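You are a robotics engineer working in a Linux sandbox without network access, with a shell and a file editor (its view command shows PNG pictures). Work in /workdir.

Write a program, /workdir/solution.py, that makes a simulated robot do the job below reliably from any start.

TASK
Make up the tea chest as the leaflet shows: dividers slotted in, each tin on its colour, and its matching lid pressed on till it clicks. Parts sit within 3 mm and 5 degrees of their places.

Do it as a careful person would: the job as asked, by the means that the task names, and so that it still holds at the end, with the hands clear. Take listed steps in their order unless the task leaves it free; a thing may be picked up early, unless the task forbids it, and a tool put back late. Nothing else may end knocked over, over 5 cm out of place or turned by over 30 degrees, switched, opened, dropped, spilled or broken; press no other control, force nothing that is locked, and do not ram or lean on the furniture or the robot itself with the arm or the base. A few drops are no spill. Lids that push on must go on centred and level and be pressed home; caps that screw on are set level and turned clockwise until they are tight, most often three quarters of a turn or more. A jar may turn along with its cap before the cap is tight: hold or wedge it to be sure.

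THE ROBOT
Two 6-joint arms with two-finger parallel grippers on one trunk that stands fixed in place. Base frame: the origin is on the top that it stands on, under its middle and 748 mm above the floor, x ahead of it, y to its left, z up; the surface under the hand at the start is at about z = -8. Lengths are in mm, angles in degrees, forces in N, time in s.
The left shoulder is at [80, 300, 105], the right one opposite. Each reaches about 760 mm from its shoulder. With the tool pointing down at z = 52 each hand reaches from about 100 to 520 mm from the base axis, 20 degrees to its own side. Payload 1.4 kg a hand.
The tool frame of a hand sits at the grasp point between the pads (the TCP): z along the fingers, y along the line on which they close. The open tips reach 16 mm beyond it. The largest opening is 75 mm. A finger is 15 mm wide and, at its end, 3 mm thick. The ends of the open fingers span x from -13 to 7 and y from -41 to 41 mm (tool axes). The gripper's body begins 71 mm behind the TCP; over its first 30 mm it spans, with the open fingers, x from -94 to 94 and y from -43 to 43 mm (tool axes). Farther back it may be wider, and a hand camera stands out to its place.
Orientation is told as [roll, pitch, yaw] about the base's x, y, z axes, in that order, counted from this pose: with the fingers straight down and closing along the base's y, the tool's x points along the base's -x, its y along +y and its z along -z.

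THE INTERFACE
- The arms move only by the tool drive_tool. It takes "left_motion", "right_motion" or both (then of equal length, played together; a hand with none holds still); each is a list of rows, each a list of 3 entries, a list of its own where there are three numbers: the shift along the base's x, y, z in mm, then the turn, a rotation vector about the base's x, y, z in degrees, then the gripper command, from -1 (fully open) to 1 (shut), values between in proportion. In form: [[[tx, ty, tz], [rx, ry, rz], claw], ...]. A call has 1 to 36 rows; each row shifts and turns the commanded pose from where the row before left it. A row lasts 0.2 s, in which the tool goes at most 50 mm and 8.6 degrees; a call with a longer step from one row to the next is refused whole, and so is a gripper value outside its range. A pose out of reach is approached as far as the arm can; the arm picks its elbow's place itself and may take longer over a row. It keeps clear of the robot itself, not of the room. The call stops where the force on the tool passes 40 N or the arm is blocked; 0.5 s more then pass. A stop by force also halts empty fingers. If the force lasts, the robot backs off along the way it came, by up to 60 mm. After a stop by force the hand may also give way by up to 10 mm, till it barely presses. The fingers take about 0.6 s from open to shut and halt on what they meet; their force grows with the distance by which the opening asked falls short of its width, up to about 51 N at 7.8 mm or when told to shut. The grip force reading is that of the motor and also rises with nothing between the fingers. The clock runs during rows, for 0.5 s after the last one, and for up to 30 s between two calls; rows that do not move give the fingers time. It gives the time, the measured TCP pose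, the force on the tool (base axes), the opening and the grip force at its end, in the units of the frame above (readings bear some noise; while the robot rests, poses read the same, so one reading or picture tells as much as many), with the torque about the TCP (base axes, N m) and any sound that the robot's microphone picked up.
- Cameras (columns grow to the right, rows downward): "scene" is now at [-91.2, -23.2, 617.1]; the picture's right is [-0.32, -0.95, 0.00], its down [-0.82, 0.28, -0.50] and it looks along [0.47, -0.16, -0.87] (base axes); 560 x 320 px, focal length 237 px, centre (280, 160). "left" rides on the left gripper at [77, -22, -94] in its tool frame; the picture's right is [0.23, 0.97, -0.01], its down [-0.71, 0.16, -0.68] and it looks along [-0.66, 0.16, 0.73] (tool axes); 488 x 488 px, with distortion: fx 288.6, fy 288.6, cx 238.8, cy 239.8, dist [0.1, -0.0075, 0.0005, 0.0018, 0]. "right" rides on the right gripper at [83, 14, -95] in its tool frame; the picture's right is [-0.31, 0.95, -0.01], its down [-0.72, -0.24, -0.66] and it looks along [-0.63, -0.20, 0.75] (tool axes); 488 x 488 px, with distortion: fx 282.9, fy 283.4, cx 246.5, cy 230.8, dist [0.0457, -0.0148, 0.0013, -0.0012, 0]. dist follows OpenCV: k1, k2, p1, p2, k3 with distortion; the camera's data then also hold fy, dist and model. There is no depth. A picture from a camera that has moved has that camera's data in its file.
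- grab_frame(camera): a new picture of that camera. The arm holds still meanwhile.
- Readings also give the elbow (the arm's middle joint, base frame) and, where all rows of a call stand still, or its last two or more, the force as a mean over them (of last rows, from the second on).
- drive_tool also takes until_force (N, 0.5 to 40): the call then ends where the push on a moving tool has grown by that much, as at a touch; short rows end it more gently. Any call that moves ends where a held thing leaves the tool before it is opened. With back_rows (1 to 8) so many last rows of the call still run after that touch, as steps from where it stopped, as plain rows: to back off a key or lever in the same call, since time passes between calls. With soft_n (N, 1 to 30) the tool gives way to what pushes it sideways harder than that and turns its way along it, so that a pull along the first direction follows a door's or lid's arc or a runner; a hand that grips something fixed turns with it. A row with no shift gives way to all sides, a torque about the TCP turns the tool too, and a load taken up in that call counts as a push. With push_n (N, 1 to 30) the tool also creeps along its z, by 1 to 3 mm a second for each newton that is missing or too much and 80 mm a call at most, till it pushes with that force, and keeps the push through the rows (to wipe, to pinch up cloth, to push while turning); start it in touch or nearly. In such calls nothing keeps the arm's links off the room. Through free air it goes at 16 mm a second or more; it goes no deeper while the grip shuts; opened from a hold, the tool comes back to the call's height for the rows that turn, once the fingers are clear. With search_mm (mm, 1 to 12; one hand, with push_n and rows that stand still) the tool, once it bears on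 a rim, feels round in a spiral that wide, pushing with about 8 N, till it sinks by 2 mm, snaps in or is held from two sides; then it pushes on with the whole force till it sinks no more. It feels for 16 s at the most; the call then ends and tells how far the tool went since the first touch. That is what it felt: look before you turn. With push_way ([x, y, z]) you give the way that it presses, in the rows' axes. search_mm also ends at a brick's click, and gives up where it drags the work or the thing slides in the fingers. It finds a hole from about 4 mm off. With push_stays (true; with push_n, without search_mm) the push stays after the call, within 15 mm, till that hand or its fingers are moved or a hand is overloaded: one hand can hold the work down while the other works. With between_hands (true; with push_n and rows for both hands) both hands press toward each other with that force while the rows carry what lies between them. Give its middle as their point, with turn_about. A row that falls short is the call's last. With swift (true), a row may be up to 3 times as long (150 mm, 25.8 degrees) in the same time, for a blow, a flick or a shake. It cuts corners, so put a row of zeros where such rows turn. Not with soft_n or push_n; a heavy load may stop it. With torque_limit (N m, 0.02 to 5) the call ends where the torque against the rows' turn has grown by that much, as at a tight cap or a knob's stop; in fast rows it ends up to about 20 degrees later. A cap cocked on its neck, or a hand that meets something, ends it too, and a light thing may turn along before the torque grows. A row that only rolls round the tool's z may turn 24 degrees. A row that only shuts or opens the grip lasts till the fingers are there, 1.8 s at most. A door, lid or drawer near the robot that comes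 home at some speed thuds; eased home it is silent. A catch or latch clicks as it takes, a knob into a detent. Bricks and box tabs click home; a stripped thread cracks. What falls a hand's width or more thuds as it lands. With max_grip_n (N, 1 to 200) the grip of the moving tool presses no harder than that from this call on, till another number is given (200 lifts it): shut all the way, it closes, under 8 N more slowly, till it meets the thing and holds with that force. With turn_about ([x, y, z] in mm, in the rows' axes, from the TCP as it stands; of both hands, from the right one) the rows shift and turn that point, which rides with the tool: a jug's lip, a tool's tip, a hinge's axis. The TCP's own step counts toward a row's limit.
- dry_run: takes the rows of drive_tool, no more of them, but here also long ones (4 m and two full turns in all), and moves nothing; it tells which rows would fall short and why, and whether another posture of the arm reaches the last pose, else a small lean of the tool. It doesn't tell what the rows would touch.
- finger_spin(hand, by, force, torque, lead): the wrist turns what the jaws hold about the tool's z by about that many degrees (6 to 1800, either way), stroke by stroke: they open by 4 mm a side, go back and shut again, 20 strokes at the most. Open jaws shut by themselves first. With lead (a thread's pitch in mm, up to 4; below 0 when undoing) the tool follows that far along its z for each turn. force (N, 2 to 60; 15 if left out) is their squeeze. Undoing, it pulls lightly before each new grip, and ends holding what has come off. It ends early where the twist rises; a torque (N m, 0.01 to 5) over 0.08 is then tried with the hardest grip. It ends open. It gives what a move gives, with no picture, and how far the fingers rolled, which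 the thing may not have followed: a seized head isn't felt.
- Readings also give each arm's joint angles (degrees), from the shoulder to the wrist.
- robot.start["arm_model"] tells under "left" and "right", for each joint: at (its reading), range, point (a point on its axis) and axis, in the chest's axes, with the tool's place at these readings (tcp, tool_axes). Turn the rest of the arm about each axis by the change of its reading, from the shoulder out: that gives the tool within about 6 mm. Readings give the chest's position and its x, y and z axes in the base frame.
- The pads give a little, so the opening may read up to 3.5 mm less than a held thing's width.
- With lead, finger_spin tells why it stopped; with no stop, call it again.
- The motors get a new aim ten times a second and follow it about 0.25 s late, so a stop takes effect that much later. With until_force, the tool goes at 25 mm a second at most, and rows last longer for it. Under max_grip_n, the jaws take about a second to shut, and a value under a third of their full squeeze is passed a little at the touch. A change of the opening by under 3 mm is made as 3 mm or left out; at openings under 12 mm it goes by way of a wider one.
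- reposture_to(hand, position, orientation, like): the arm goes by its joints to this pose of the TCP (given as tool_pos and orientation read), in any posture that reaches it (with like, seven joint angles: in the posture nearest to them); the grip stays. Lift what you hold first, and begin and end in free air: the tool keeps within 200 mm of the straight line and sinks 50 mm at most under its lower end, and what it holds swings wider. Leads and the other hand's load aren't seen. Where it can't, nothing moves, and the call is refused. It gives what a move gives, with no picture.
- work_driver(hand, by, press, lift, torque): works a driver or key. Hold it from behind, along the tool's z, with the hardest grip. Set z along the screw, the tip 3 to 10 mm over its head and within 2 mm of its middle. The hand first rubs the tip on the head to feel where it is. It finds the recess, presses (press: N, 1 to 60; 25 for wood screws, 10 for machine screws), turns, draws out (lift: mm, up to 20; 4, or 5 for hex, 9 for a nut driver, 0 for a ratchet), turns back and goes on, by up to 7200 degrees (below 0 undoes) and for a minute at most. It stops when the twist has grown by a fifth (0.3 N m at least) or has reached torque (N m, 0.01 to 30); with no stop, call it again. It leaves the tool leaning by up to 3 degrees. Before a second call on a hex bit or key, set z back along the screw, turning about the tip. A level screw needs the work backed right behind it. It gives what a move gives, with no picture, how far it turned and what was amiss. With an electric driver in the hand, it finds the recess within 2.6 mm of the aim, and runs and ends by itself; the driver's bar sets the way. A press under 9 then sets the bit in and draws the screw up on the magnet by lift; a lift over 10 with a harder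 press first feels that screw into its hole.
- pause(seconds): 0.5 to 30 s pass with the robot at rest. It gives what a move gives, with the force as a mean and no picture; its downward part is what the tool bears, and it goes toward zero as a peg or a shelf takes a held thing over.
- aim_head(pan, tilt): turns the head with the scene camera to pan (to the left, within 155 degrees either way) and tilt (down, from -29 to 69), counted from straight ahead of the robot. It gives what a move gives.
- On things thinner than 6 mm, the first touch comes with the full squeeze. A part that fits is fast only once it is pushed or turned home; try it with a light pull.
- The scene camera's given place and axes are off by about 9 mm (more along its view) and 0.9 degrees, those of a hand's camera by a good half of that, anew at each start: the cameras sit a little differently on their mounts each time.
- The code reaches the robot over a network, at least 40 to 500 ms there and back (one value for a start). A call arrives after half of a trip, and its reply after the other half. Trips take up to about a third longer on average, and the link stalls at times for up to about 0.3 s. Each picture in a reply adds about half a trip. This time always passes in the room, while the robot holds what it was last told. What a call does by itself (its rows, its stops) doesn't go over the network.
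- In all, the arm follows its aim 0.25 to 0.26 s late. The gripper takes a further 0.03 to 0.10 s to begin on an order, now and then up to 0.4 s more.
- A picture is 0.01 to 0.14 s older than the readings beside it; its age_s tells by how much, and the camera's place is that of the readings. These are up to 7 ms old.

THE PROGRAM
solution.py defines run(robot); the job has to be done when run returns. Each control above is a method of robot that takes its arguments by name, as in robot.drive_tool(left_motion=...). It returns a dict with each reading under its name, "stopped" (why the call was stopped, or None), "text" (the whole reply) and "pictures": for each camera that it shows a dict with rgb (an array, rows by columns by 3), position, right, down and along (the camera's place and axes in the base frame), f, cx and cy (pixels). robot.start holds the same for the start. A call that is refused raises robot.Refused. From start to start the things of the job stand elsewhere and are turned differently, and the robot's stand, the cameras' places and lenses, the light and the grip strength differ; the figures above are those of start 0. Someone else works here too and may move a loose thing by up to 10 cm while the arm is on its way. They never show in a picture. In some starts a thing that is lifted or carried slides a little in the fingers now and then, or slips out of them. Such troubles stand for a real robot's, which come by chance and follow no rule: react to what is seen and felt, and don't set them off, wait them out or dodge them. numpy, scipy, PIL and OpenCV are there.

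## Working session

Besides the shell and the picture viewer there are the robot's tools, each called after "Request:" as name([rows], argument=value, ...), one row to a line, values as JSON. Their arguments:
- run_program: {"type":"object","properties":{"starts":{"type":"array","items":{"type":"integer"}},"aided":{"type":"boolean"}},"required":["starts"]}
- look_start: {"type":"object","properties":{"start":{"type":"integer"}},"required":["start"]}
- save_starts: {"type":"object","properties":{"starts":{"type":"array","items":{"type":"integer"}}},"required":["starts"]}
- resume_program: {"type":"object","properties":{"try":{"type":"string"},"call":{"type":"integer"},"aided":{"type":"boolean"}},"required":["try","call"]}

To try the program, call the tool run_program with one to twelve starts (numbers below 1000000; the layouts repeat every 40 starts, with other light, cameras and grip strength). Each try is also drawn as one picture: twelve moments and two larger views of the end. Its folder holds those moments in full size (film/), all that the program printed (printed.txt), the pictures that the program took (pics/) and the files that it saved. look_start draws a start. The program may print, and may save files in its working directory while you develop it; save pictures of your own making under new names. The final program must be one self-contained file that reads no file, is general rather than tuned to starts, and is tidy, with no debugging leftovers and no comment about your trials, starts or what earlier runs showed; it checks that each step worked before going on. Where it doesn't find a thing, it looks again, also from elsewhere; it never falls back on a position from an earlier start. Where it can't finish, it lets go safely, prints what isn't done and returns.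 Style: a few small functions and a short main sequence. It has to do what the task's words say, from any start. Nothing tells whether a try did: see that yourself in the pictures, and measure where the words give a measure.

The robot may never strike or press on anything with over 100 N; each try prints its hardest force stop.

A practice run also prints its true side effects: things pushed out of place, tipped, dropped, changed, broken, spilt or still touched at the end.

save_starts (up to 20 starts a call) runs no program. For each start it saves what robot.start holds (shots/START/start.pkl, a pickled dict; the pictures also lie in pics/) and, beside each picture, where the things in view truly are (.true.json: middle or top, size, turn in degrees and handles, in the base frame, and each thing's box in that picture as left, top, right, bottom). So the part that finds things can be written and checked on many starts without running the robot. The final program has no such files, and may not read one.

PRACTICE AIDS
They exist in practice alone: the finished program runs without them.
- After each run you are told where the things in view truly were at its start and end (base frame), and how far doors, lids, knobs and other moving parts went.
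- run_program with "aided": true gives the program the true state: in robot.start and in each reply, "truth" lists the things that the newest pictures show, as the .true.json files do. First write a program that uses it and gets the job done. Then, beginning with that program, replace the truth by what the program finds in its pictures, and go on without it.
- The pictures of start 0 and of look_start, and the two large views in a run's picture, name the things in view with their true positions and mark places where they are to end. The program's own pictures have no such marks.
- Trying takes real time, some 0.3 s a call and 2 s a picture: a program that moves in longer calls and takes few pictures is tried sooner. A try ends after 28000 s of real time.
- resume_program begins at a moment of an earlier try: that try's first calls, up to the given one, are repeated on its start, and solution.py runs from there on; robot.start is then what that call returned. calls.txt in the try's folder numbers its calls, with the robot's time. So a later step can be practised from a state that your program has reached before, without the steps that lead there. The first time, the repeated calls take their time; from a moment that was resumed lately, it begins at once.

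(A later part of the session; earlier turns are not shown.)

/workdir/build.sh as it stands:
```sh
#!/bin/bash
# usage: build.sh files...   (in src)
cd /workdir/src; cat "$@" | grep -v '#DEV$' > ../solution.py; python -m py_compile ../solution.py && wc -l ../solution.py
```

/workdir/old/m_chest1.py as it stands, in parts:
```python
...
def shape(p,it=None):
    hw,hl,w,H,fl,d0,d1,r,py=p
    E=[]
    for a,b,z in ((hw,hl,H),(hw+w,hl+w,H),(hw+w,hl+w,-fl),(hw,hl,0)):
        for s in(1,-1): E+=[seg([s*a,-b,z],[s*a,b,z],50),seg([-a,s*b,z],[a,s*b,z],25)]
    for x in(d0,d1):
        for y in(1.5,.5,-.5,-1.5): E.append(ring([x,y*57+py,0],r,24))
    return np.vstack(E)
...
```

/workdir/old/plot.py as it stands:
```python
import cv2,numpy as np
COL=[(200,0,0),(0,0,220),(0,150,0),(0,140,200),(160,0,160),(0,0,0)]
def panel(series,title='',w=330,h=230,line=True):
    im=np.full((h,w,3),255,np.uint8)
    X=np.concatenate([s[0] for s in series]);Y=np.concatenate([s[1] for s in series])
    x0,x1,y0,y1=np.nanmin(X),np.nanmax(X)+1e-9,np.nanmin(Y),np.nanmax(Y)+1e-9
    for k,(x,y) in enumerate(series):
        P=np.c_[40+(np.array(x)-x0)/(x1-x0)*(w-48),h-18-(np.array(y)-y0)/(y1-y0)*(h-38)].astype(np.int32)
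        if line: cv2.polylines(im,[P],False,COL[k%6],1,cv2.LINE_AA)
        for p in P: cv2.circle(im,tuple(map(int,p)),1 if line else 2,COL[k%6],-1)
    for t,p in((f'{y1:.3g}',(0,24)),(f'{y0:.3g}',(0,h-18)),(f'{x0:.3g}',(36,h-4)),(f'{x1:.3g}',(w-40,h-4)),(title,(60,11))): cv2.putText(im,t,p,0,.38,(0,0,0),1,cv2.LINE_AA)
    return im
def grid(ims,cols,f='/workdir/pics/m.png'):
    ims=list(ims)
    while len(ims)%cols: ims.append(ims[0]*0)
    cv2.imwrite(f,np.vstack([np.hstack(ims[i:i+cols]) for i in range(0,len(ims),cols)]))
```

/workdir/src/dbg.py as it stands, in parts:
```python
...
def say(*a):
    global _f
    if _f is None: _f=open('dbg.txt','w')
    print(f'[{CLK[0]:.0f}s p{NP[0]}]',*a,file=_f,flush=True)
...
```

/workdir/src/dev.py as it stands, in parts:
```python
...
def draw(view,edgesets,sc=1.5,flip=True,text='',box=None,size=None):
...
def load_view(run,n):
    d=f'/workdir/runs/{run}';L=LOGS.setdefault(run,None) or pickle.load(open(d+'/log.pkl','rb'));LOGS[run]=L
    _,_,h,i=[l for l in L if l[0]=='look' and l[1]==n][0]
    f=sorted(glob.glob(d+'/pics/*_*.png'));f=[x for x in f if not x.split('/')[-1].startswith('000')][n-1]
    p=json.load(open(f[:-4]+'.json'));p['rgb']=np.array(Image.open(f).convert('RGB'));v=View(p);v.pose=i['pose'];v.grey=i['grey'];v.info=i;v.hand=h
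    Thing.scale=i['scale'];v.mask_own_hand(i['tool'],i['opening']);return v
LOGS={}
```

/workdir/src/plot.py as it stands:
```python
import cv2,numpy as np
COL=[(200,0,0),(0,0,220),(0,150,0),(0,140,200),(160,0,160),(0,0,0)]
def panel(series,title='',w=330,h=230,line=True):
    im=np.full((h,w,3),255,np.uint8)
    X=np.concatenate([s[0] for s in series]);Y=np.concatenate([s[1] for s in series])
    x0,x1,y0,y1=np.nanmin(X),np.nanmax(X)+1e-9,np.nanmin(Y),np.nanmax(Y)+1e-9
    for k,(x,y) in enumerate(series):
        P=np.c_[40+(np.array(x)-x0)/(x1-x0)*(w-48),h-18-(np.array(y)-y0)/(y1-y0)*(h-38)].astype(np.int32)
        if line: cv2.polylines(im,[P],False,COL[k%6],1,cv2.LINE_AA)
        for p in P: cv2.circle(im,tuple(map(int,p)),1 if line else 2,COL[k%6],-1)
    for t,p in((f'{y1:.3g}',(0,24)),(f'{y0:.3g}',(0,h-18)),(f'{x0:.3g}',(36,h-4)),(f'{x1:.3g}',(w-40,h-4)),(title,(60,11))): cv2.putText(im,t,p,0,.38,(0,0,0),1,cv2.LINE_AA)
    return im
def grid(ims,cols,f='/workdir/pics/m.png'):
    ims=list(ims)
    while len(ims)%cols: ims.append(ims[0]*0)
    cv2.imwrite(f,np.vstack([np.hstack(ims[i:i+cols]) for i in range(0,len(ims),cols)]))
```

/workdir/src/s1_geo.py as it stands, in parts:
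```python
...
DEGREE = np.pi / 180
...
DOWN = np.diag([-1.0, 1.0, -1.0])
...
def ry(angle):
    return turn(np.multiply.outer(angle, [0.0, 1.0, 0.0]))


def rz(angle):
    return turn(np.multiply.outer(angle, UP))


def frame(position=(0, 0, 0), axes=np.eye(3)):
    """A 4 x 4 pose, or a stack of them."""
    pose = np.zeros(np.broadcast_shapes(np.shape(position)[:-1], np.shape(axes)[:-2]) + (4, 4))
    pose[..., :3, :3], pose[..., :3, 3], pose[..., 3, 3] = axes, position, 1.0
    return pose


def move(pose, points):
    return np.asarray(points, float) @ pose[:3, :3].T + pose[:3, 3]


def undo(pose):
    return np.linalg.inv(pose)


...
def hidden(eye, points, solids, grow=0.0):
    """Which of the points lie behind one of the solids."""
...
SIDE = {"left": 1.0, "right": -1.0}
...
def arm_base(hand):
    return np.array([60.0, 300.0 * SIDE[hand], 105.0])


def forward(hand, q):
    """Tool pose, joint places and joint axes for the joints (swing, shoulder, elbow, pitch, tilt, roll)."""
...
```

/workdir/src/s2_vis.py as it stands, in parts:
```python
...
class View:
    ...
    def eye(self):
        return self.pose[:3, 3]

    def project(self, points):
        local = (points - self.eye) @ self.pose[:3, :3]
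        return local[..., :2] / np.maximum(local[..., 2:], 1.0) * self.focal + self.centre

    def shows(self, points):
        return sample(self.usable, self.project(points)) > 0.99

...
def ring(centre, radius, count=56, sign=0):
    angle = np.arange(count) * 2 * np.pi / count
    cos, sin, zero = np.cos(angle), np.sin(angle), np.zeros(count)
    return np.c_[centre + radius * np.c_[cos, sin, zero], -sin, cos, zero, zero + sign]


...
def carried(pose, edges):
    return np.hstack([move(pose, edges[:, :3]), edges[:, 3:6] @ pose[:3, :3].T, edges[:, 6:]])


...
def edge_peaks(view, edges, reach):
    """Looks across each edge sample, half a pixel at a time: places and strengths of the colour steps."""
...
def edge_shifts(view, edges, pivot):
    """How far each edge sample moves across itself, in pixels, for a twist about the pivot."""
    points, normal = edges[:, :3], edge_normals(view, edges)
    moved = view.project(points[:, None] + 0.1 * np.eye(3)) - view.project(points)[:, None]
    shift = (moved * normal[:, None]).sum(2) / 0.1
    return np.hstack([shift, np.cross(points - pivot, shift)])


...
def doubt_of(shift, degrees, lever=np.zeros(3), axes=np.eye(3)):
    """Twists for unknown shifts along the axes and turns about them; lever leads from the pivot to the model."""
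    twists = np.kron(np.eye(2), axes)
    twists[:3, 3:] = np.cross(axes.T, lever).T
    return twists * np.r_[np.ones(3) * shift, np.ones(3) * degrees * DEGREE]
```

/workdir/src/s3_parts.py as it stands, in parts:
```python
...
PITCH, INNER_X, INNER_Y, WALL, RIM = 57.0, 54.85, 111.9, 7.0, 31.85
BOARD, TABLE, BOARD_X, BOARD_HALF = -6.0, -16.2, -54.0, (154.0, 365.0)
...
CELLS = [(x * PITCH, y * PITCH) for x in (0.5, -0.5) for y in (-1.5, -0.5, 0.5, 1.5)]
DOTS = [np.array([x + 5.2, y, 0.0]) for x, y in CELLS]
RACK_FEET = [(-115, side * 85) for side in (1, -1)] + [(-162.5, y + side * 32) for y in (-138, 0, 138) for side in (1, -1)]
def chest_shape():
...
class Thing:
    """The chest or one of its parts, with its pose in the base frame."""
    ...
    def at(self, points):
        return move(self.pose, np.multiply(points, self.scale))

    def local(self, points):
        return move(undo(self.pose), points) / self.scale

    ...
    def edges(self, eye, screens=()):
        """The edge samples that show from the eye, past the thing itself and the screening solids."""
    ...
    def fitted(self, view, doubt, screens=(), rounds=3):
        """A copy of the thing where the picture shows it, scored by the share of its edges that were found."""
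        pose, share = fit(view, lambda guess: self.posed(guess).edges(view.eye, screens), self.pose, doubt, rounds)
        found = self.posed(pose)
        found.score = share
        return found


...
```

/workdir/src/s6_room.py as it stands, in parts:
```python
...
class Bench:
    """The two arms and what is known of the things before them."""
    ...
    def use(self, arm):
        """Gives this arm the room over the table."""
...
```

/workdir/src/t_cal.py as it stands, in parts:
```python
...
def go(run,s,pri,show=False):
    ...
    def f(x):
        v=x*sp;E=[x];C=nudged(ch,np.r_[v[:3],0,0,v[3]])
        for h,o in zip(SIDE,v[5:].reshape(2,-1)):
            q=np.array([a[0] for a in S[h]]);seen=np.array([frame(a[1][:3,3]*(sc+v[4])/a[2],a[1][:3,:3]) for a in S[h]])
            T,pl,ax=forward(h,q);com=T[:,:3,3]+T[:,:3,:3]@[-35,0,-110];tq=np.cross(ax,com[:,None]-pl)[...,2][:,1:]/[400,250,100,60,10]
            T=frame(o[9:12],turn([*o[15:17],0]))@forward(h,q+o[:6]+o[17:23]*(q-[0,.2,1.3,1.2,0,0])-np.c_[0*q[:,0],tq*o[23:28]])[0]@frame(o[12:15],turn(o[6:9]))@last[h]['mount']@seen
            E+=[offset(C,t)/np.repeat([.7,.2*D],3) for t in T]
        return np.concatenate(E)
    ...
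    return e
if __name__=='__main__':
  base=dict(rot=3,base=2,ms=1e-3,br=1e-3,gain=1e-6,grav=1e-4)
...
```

View /workdir/pics/m.png

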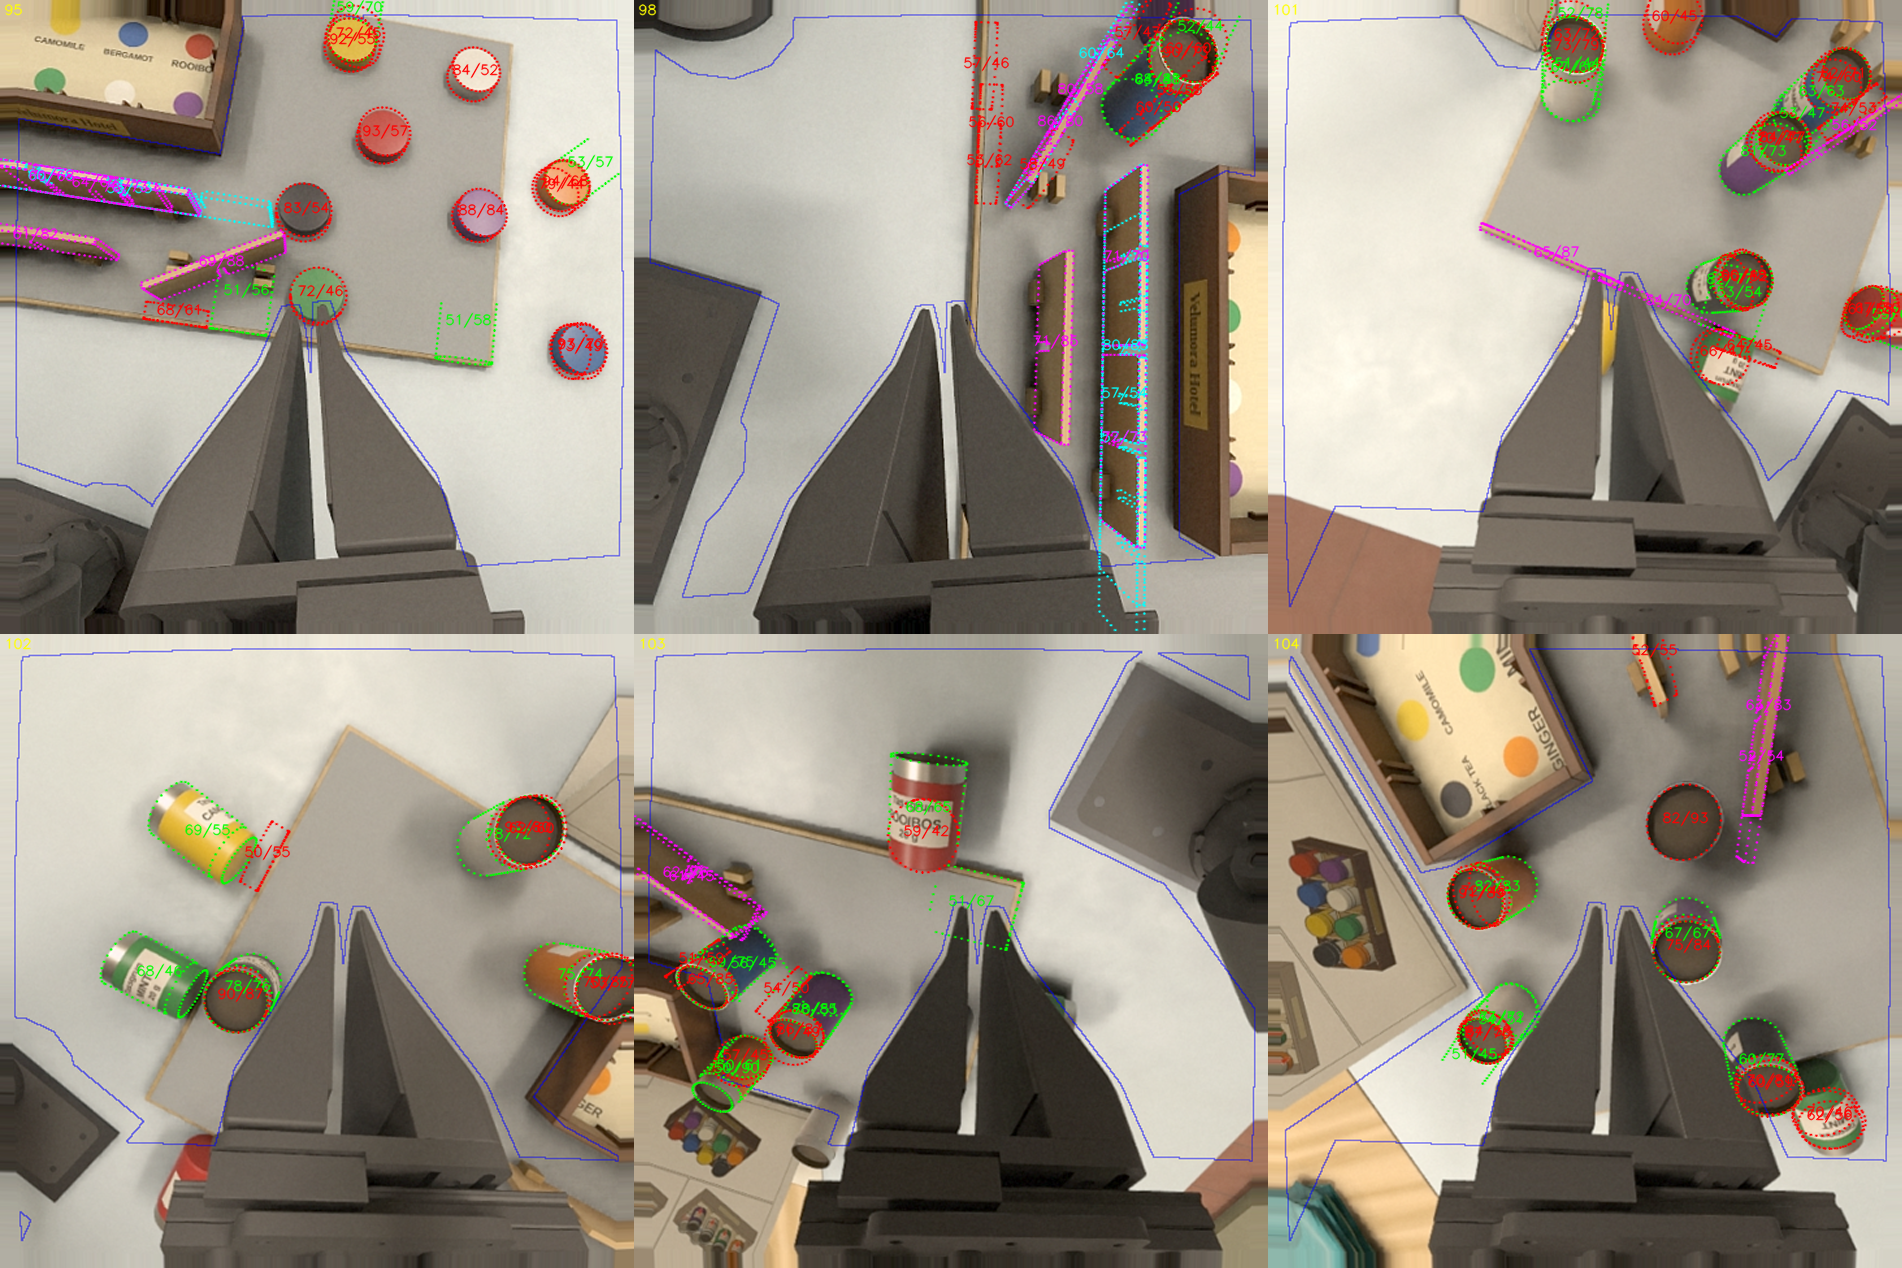

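```bash
cd /workdir/src; cat > t.py <<'E'
from t_cal import *
for s in (6,9,18,30):
    run=f'011_start{s}';S={h:[] for h in SIDE}
    for n in range(1,15):
        v=load_view(run,n);c=Thing('chest',v.info['chest']);f=c.fitted(v,doubt_of(9,2,c.pose[:3,3]-v.eye),(),10)
        if f.score>.72: S[v.hand].append((v.info['motors'],undo(v.pose)@f.pose,Thing.scale))
    L=[l for l in LOGS[run] if l[0]!='sightings']+[('sightings',S)];pickle.dump(L,open(f'../runs/{run}/log.pkl','wb'))
    T={t['name']:t for l in L if l[0]=='truth' for t in l[1]};print([len(x) for x in S.values()],[(T[k]['centre'],T[k]['size'],T[k]['foot_top_z']) for k in('tea chest','tea chest work board') if k in T])
print([(k,T[k]['size']) for k in T if 'tin' not in k])
base=dict(rot=.5,base=2,ms=1e-3,br=1e-3,gain=1e-6,grav=1e-4)
for ch in ({},dict(ms=5),dict(br=1),dict(gain=.02),dict(grav=1),dict(ms=5,grav=1,base=.01)):
    print(ch)
    for s in (6,9,18,30): go('011',s,{**base,**ch},len(ch)>1)
E
python t.py | cut -c1-250
```

```text
[7, 7] []
[7, 7] []
[6, 6] []
[7, 6] []
[('long divider', [231.0, 5.0, 40.0]), ('short divider', [112.0, 5.0, 40.0])]
{}
6 cost 32 [0.68 0.65 0.51 0.19 0.19 0.15] [385.32  59.88  10.37] 1.006
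9 cost 36 [0.45 0.61 0.71 0.2  0.26 0.09] [ 448.2  -135.41   10.68] 1.0523
18 cost 39 [0.52 0.71 0.87 0.17 0.21 0.15] [433.63  93.76   3.26] 1.0179
30 cost 33 [0.8  0.83 0.59 0.17 0.13 0.13] [441.86 221.53   9.5 ] 1.0399
{'ms': 5}
6 cost 27 [0.49 0.5  0.46 0.2  0.2  0.13] [384.46  59.8   12.18] 1.0096
9 cost 34 [0.41 0.52 0.69 0.2  0.25 0.1 ] [ 447.69 -134.81   12.24] 1.0565
18 cost 35 [0.51 0.57 0.75 0.17 0.22 0.15] [433.02  93.82   5.15] 1.0201
30 cost 25 [0.6  0.57 0.67 0.14 0.13 0.13] [440.82 219.15  13.07] 1.0427
{'br': 1}
6 cost 19 [0.51 0.62 0.27 0.13 0.14 0.12] [384.12  59.57  11.94] 1.007
9 cost 18 [0.31 0.59 0.46 0.11 0.1  0.08] [ 446.16 -134.43   13.57] 1.0516
18 cost 25 [0.5  0.72 0.45 0.1  0.17 0.14] [431.92  93.91   6.23] 1.018
30 cost 25 [0.72 0.71 0.44 0.11 0.11 0.14] [441.32 222.44  12.06] 1.0398
{'gain': 0.02}
6 cost 26 [0.54 0.54 0.43 0.19 0.2  0.1 ] [385.77  59.8   11.13] 1.0085
9 cost 27 [0.35 0.66 0.57 0.14 0.18 0.12] [ 449.23 -134.69   13.59] 1.0534
18 cost 32 [0.46 0.52 0.9  0.19 0.17 0.11] [434.09  93.69   6.88] 1.0201
30 cost 19 [0.5  0.6  0.54 0.12 0.13 0.1 ] [441.54 219.79  12.93] 1.0426
{'grav': 1}
6 cost 24 [0.51 0.49 0.43 0.2  0.17 0.09] [385.77  59.88   9.82] 1.008
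9 cost 32 [0.32 0.67 0.8  0.16 0.21 0.11] [ 448.89 -134.9    11.  ] 1.0516
18 cost 31 [0.44 0.59 0.72 0.16 0.16 0.15] [433.98  94.29   5.41] 1.0206
30 cost 23 [0.51 0.71 0.51 0.14 0.12 0.11] [441.76 220.92  10.06] 1.0411
{'ms': 5, 'grav': 1, 'base': 0.01}
6 cost 25 [0.44 0.44 0.45 0.23 0.19 0.11] [385.74  59.58   9.14] 1.0122
   bias [ 0.09  0.26 -0.31  1.46  0.25  1.74] rot [0.04 0.06 0.1 ] base [-0. -0. -0.] ms [ 0.2  -0.29 -0.69] br [ 0. -0.] gain% [0. 0. 0. 0. 0. 0.] grav [-0.08  0.08  0.44  0.01  0.21]
   bias [-0.14  0.63 -0.23  1.86  1.2  -1.19] rot [ 0.1   0.13 -0.08] base [0. 0. 0.] ms [ 0.6   0.5  -1.37] br [-0. -0.] gain% [-0. -0.  0.  0. -0. -0.] grav [-0.19  0.14  0.16  0.05  0.29]
9 cost 30 [0.36 0.58 0.76 0.16 0.18 0.12] [ 447.07 -136.08   13.89] 1.0557
   bias [-0.25  0.13  0.68 -1.03  0.36  1.  ] rot [-0.01 -0.06  0.07] base [-0. -0. -0.] ms [ 0.59 -0.64 -3.14] br [ 0. -0.] gain% [-0.  0.  0. -0. -0.  0.] grav [ 0.08 -0.05  0.15 -0.27  0.07]
   bias [-1.3  -0.07  0.66  0.69 -1.15  1.09] rot [ 0.13 -0.06  0.06] base [0. 0. 0.] ms [-0.15  0.35 -2.68] br [-0. -0.] gain% [-0.  0.  0. -0.  0. -0.] grav [ 0.08  0.02 -0.09 -0.44 -0.15]
18 cost 34 [0.47 0.6  0.71 0.2  0.19 0.17] [435.02  95.75   2.57] 1.0278
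   bias [ 0.67  0.3  -1.36 -2.42  1.78  4.04] rot [-0.01  0.05  0.18] base [ 0. -0. -0.] ms [ 0.93 -0.22 -0.39] br [ 0. -0.] gain% [-0. -0.  0.  0. -0. -0.] grav [0.3  0.9  0.08 0.12 0.14]
   bias [ 0.21  0.28 -0.66 -3.05  1.81 -2.54] rot [ 0.23  0.19 -0.14] base [-0.  0.  0.] ms [0.56 1.22 0.36] br [-0. -0.] gain% [ 0. -0.  0. -0.  0. -0.] grav [ 0.14  0.43  0.69  0.2  -0.27]
30 cost 21 [0.46 0.57 0.58 0.12 0.1  0.11] [439.86 221.19  12.32] 1.043
   bias [ 0.53 -0.32  1.03 -0.57 -1.42  0.26] rot [-0.02  0.08  0.02] base [ 0. -0. -0.] ms [-0.29 -0.01 -1.81] br [-0. -0.] gain% [-0.  0.  0. -0.  0. -0.] grav [ 0.24 -0.61  0.44 -0.19  0.18]
   bias [ 0.83  0.3   0.27 -2.9  -0.23  1.08] rot [0.07 0.13 0.06] base [-0.  0.  0.] ms [ 0.64  0.21 -2.58] br [-0. -0.] gain% [ 0.  0. -0. -0. -0. -0.] grav [-0.03 -0.08  0.51  0.5   0.07]
```

```bash
cd /workdir/src; cat > t_bundle.py <<'E'
from dev import *
import s3_parts as P
def bundle(items,build,p0,names):
    """items: (view,thing,doubt); build(p)->solids,edges (same count)"""
    so,e0=build(p0);dE=[(build(p0+1e-3*np.eye(len(p0))[i])[1][:,:3]-e0[:,:3])/1e-3 for i in range(len(p0))];A=[];B=[]
    for v,f,sc,doubt in items:
        Thing.scale=sc;k=~hidden(f.local(v.eye),e0[:,:3],so,-.1);e=carried(f.pose,np.c_[e0[:,:3]*sc,e0[:,3:]]);k&=v.shows(e[:,:3]);e=e[k]
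        pl,st,_=edge_peaks(v,e,3);pull=st*np.exp(-.5*(pl/1.1)**2);err=pl[np.arange(len(e)),pull.argmax(1)];w=pull.max(1)**.5
        J=edge_shifts(v,e,f.pose[:3,3]);G=np.array([(J[:,:3]*(d[k]@f.pose[:3,:3].T)).sum(1) for d in dE]+[e[:,6]]).T*w[:,None]
        J=J@doubt*w[:,None];H=np.linalg.solve(J.T@J+.1*np.eye(6),J.T);A.append(G-J@(H@G));B.append(err*w-J@(H@(err*w)))
    A=np.vstack(A);B=np.concatenate(B);N=A.T@A+.3*np.eye(A.shape[1]);d=np.linalg.solve(N,A.T@B)
    print('rms',B.std().round(3),(B-A@d).std().round(3),{n:round(float(x),2) for n,x in zip(names+['bloom'],np.r_[p0,0]+d)})
if __name__=='__main__':
    names='INNER_X INNER_Y WALL RIM BOARD BOARD_X hx hy dotb dotf dotr'.split();p0=np.array([INNER_X,INNER_Y,WALL,RIM,BOARD,BOARD_X,*BOARD_HALF,DOTS[0][0]-28.5,DOTS[4][0]+28.5,12.18])
    def build(p):
        for n,x in zip(names[:6],p): setattr(P,n,x)
        P.BOARD_HALF=tuple(p[6:8]);P.DOTS=[np.array([x+(p[8] if x>0 else p[9]),y,0]) for x,y in CELLS];P.ring=lambda c,r,n:ring(c,p[10],n);return P.chest_shape()
    items=[]
    for s in (6,9,18,30):
        for n in range(1,15):
            v=load_view(f'011_start{s}',n);c=Thing('chest',v.info['chest']);f=c.fitted(v,doubt_of(9,2,c.pose[:3,3]-v.eye),(),10)
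            if f.score>.72: items.append((v,f,Thing.scale,doubt_of(9,2)))
    bundle(items,build,p0,names)
    for i in range(0,52,13): bundle(items[i:i+13],build,p0,names)
E
python t_bundle.py; cat > t.py <<'E'
from dev import *
ims=[]
for run,n,p in (('011_start6',11,(-208,-100,-6)),('011_start9',98,(-208,60,-6)),('011_start9',98,(-115,70,0)),('011_start9',98,(-162,138,0)),('011_start18',6,(0,100,20)),('011_start18',3,(55,57,20))):
    v=load_view(run,n);c=Thing('chest',v.info['chest']);f=c.fitted(v,doubt_of(9,2,c.pose[:3,3]-v.eye),(),10)
    ims.append(draw(v,[f.edges(v.eye),f.at([(x,y,-6) for x,y in RACK_FEET])],box=(v.project(f.at(p)),70),size=600))
grid(ims,3)
E
python t.py
```

```text
rms 0.268 0.262 {'INNER_X': 54.9, 'INNER_Y': 111.85, 'WALL': 7.06, 'RIM': 31.77, 'BOARD': -6.1, 'BOARD_X': -53.87, 'hx': 154.17, 'hy': 366.02, 'dotb': 5.14, 'dotf': 5.09, 'dotr': 12.2, 'bloom': 0.12}
rms 0.279 0.269 {'INNER_X': 54.84, 'INNER_Y': 111.85, 'WALL': 7.11, 'RIM': 31.74, 'BOARD': -6.28, 'BOARD_X': -53.86, 'hx': 154.31, 'hy': 366.16, 'dotb': 5.08, 'dotf': 5.09, 'dotr': 12.17, 'bloom': 0.08}
rms 0.262 0.248 {'INNER_X': 54.95, 'INNER_Y': 111.89, 'WALL': 7.02, 'RIM': 31.75, 'BOARD': -5.76, 'BOARD_X': -53.6, 'hx': 153.8, 'hy': 365.01, 'dotb': 5.16, 'dotf': 5.1, 'dotr': 12.23, 'bloom': 0.25}
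rms 0.269 0.263 {'INNER_X': 54.85, 'INNER_Y': 111.8, 'WALL': 7.01, 'RIM': 31.85, 'BOARD': -6.15, 'BOARD_X': -54.11, 'hx': 154.16, 'hy': 366.26, 'dotb': 5.13, 'dotf': 5.12, 'dotr': 12.19, 'bloom': 0.07}
rms 0.269 0.259 {'INNER_X': 54.98, 'INNER_Y': 111.9, 'WALL': 7.08, 'RIM': 31.71, 'BOARD': -5.93, 'BOARD_X': -53.72, 'hx': 153.97, 'hy': 365.95, 'dotb': 5.19, 'dotf': 5.08, 'dotr': 12.2, 'bloom': 0.12}
```

View /workdir/pics/m.png

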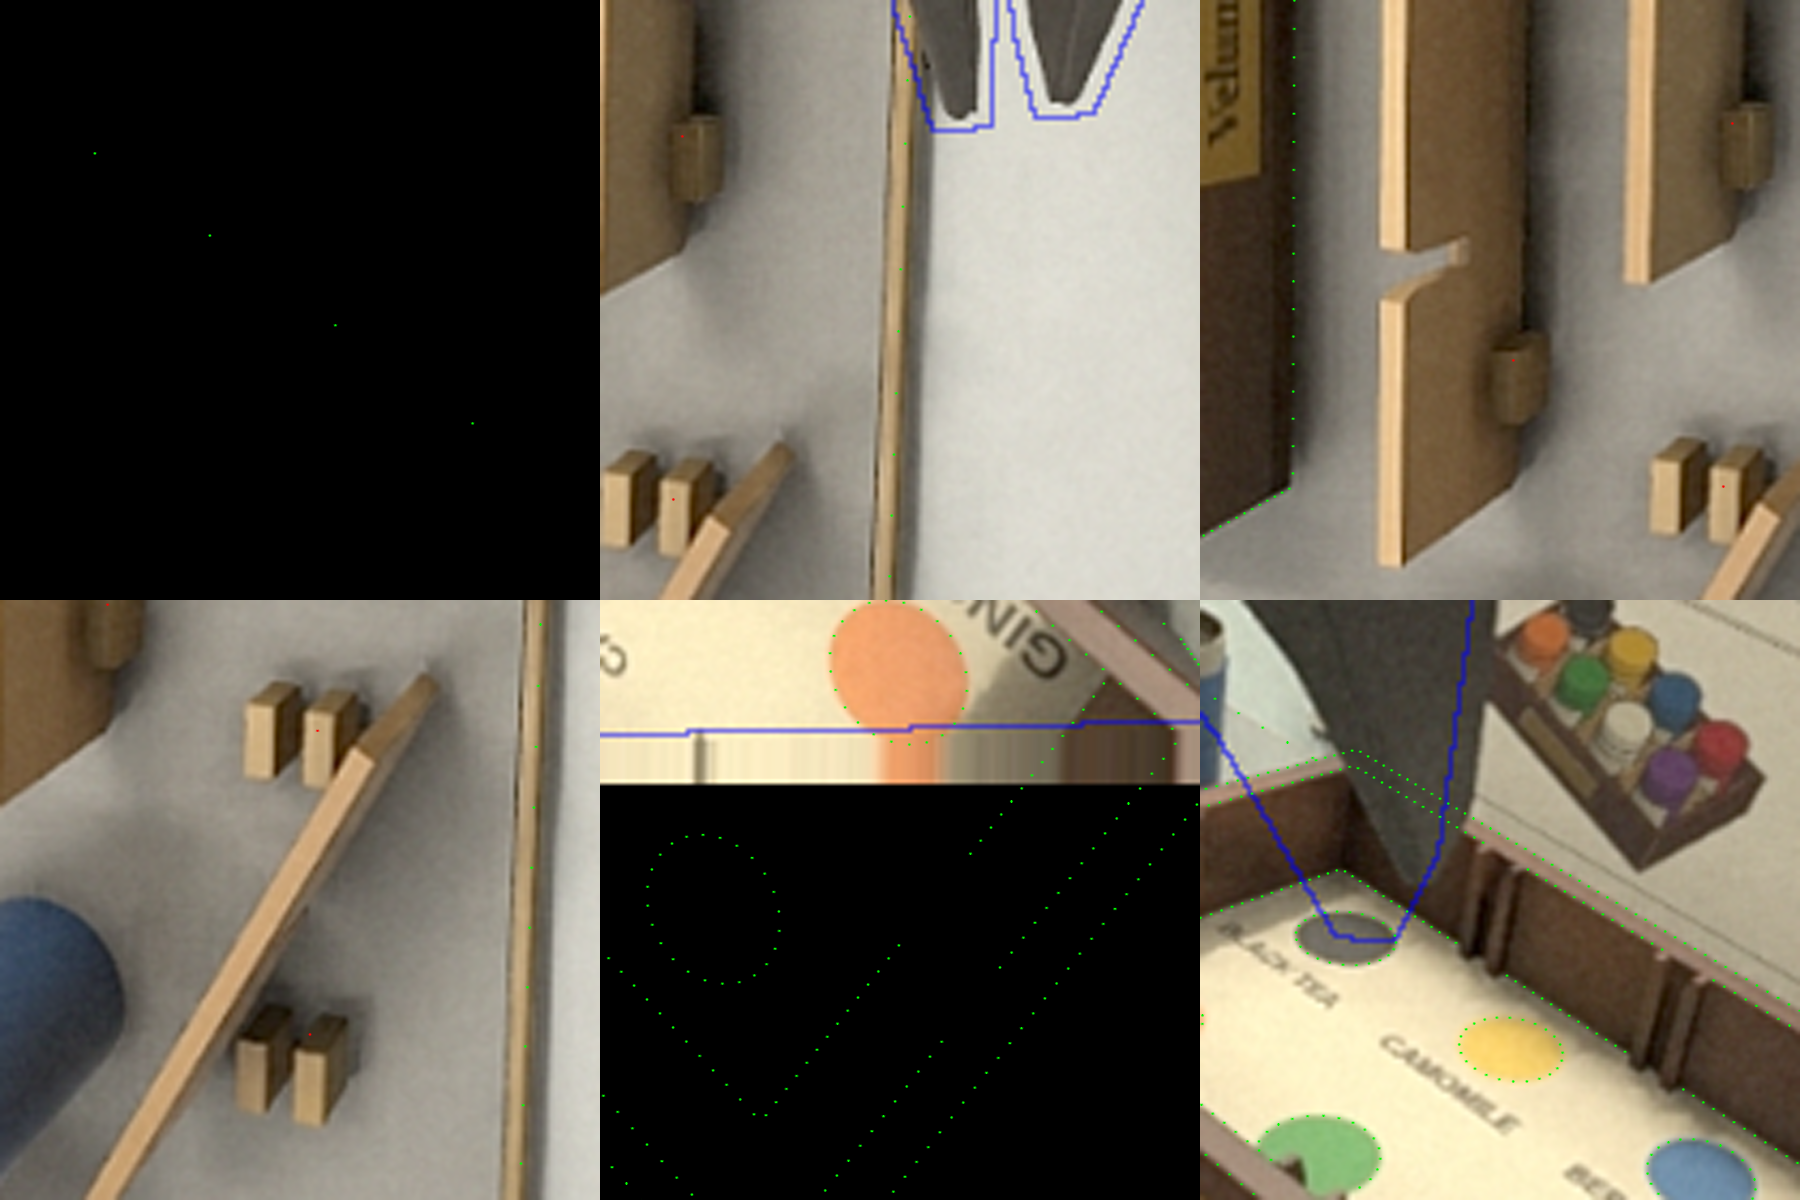

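```bash
cd /workdir/src; cat > t.py <<'E'
from dev import *
L=pickle.load(open('../runs/011_start18/log.pkl','rb'));l=[l for l in L if l[0]=='send'][-1]
print(l[2]/DEGREE,l[4]/DEGREE,len(l[3]));print(l[3][[25,28,29,30,31,35,-1]]/DEGREE);T,pl,_=forward('left',l[4]);print(T[:3,3],move(T,[80,-20,-94]),pl)
E
python t.py
cat > x2.py <<'E'
def run(robot):
    b=Bench(robot);arm=b.arms[0];b.use(arm)
    for sw in (0,-70):
     for roll,tau in ((0,0),(0,-25),(90,0),(-90,0),(60,-10),(0,20)):
      R=rz(sw*DEGREE)@ry(-tau*DEGREE)@rz(roll*DEGREE)@DOWN
      P=[forward('left',arm.aim)[0]]+[frame(arm_base('left')+rz(sw*DEGREE)@[r,0,-70],R) for r in range(240,50,-8)]
      rows=[[list(o[:3]),list(o[3:]/DEGREE),0.] for o in map(offset,P,P[1:])]
      t=robot.dry_run(left_motion=rows)['text'];say(sw,roll,tau,t[:330].replace('\n',' '))
E
../build.sh s[1-6]_*.py x2.py dbg.py
```

```text
[-21.57 -27.73 114.91  84.17 -46.53  96.7 ] [  4.29 -30.5  117.14 101.68 -11.57  16.99] 67
[[ -3.72 -30.88 118.1  100.95 -18.58  29.8 ]
 [  5.37 -30.7  118.14 101.   -10.33  15.77]
 [  8.46 -30.64 118.15 101.01  -7.52  11.01]
 [ 11.56 -30.58 118.16 101.03  -4.71   6.22]
 [ 14.67 -30.52 118.17 101.05  -1.88   1.43]
 [ 27.03 -30.28 118.22 101.12   9.34 -17.64]
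 [ 45.26 -26.99 122.44  87.24  42.57 -92.75]]
[118.63 350.49 121.47] [ 51.89 330.75 225.35] [[ 60.   300.   105.  ]
 [ 79.94 301.5  105.  ]
 [-53.69 291.47 332.46]
 [197.41 310.31 347.25]
 [186.73 309.51 274.02]
 [186.73 309.51 274.02]]
1021 ../solution.py
```

Request:
run_program(starts=[6], aided=true)

```text
start 6: the program ran to its end; ended at 16 s after 18 calls; force stops 0; side effects: none; picture: runs/012_start6/film.png
truly, at the start (base frame, mm): long divider middle [275.0, 52.0, 23.0], turned 94.0 degrees; short divider middle [216.0, 186.0, 23.0], turned 94.0 degrees; short divider middle [227.0, 48.0, 23.0], turned 94.0 degrees; short divider middle [254.0, -88.0, 23.0], turned 94.0 degrees; black tea tin middle [458.0, 386.0, 32.0], turned -83.0 degrees; yellow tea tin middle [293.0, 323.0, 32.0], turned 173.0 degrees; blue tea tin middle [285.0, 231.0, 32.0], turned 153.0 degrees; orange tea tin middle [444.0, 264.0, 32.0], turned 41.0 degrees; green tea tin middle [329.0, 452.0, 22.0], turned 15.0 degrees; white tea tin middle [354.0, 298.0, 32.0], turned -12.0 degrees; black tin lid middle [331.0, -377.0, -1.0], turned -175.0 degrees; yellow tin lid middle [466.0, -286.0, 10.0], turned 42.0 degrees; blue tin lid middle [339.0, -263.0, 10.0], turned -141.0 degrees; red tin lid middle [299.0, -178.0, 10.0], turned 158.0 degrees; orange tin lid middle [482.0, -372.0, -1.0], turned -123.0 degrees; green tin lid middle [192.0, -80.0, 10.0], turned -163.0 degrees
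truly, at the end (base frame, mm): long divider middle [275.0, 52.0, 23.0], turned 94.0 degrees; short divider middle [216.0, 186.0, 23.0], turned 94.0 degrees; short divider middle [227.0, 48.0, 23.0], turned 94.0 degrees; short divider middle [254.0, -88.0, 23.0], turned 94.0 degrees; black tea tin middle [458.0, 386.0, 32.0], turned -83.0 degrees; yellow tea tin middle [293.0, 323.0, 32.0], turned 173.0 degrees; blue tea tin middle [285.0, 231.0, 32.0], turned 153.0 degrees; orange tea tin middle [444.0, 264.0, 32.0], turned 41.0 degrees; green tea tin middle [329.0, 452.0, 22.0], turned 15.0 degrees; white tea tin middle [354.0, 298.0, 32.0], turned -12.0 degrees; black tin lid middle [331.0, -377.0, -1.0], turned -175.0 degrees; yellow tin lid middle [466.0, -286.0, 10.0], turned 42.0 degrees; blue tin lid middle [339.0, -263.0, 10.0], turned -141.0 degrees; red tin lid middle [299.0, -178.0, 10.0], turned 158.0 degrees; orange tin lid middle [482.0, -372.0, -1.0], turned -123.0 degrees; green tin lid middle [192.0, -80.0, 10.0], turned -163.0 degrees
calls 18 pics 0 real 11 cpu 2 clock 14.4
```

```bash
cd /workdir; grep -v call runs/012_start6/dbg.txt | cut -c1-360
```

```text
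[14s p0] 0 0 0 left hand would fall short: row 12, 13, 14, 15, 16, 17, 18, 19, 20, 21, 22, 23, 24 (row 12: the arm would meet the robot's body; short by 7.0 mm and 0.0 degrees; no clear posture reaches the last pose from here)
[14s p0] 0 0 -25 left hand would fall short: row 19, 20, 21, 22, 23, 24 (row 19: the arm would meet the robot's body; short by 11.0 mm and 0.0 degrees; no clear posture reaches the last pose from here; it does with the tool turned by [19.0, 21.0, -9.0] degrees about the base axes)
[14s p0] 0 90 0 left hand would fall short: row 15, 16, 17, 18, 19, 20, 21, 22, 23, 24 (row 15: the arm would meet the robot's body; short by 5.0 mm and 0.0 degrees; no clear posture reaches the last pose from here)
[14s p0] 0 -90 0 left hand would fall short: row 16, 17, 18, 19, 20, 21, 22, 23, 24 (row 16: the arm would meet the robot's body; short by 11.0 mm and 0.0 degrees; no clear posture reaches the last pose from here)
[14s p0] 0 60 -10 left hand would fall short: row 18, 19, 20, 21, 22, 23, 24 (row 18: the arm would meet the robot's body; short by 5.0 mm and 0.0 degrees; no clear posture reaches the last pose from here)
[14s p0] 0 0 20 left hand would fall short: row 7, 8, 9, 10, 11, 12, 13, 14, 15, 16, 17, 18, 19, 20, 21, 22, 23, 24 (row 7: the arm would meet the robot's body; short by 10.0 mm and 0.0 degrees; no clear posture reaches the last pose from here)
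[14s p0] -70 0 0 left hand would fall short: row 12, 13, 14, 15, 16, 17, 18, 19, 20, 21, 22, 23, 24 (row 12: the arm would meet the robot's body; short by 6.0 mm and 0.0 degrees; no clear posture reaches the last pose from here)
[14s p0] -70 0 -25 left hand would fall short: row 17, 18, 19, 20, 21, 22, 23, 24 (row 17: the arm would meet the robot's body; short by 5.0 mm and 0.0 degrees; no clear posture reaches the last pose from here)
[14s p0] -70 90 0 left hand would fall short: row 12, 13, 14, 15, 16, 17, 18, 19, 20, 21, 22, 23, 24 (row 12: the arm would meet the robot's body; short by 4.0 mm and 0.0 degrees; no clear posture reaches the last pose from here)
[14s p0] -70 -90 0 left hand would fall short: row 12, 13, 14, 15, 16, 17, 18, 19, 20, 21, 22, 23, 24 (row 12: the arm would meet the robot's body; short by 9.0 mm and 0.0 degrees; no clear posture reaches the last pose from here)
[14s p0] -70 60 -10 left hand would fall short: row 16, 17, 18, 19, 20, 21, 22, 23, 24 (row 16: the arm would meet the robot's body; short by 9.0 mm and 0.0 degrees; no clear posture reaches the last pose from here)
[14s p0] -70 0 20 left hand would fall short: row 7, 8, 9, 10, 11, 12, 13, 14, 15, 16, 17, 18, 19, 20, 21, 22, 23, 24 (row 7: the arm would meet the robot's body; short by 9.0 mm and 0.0 degrees; no clear posture reaches the last pose from here)
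```

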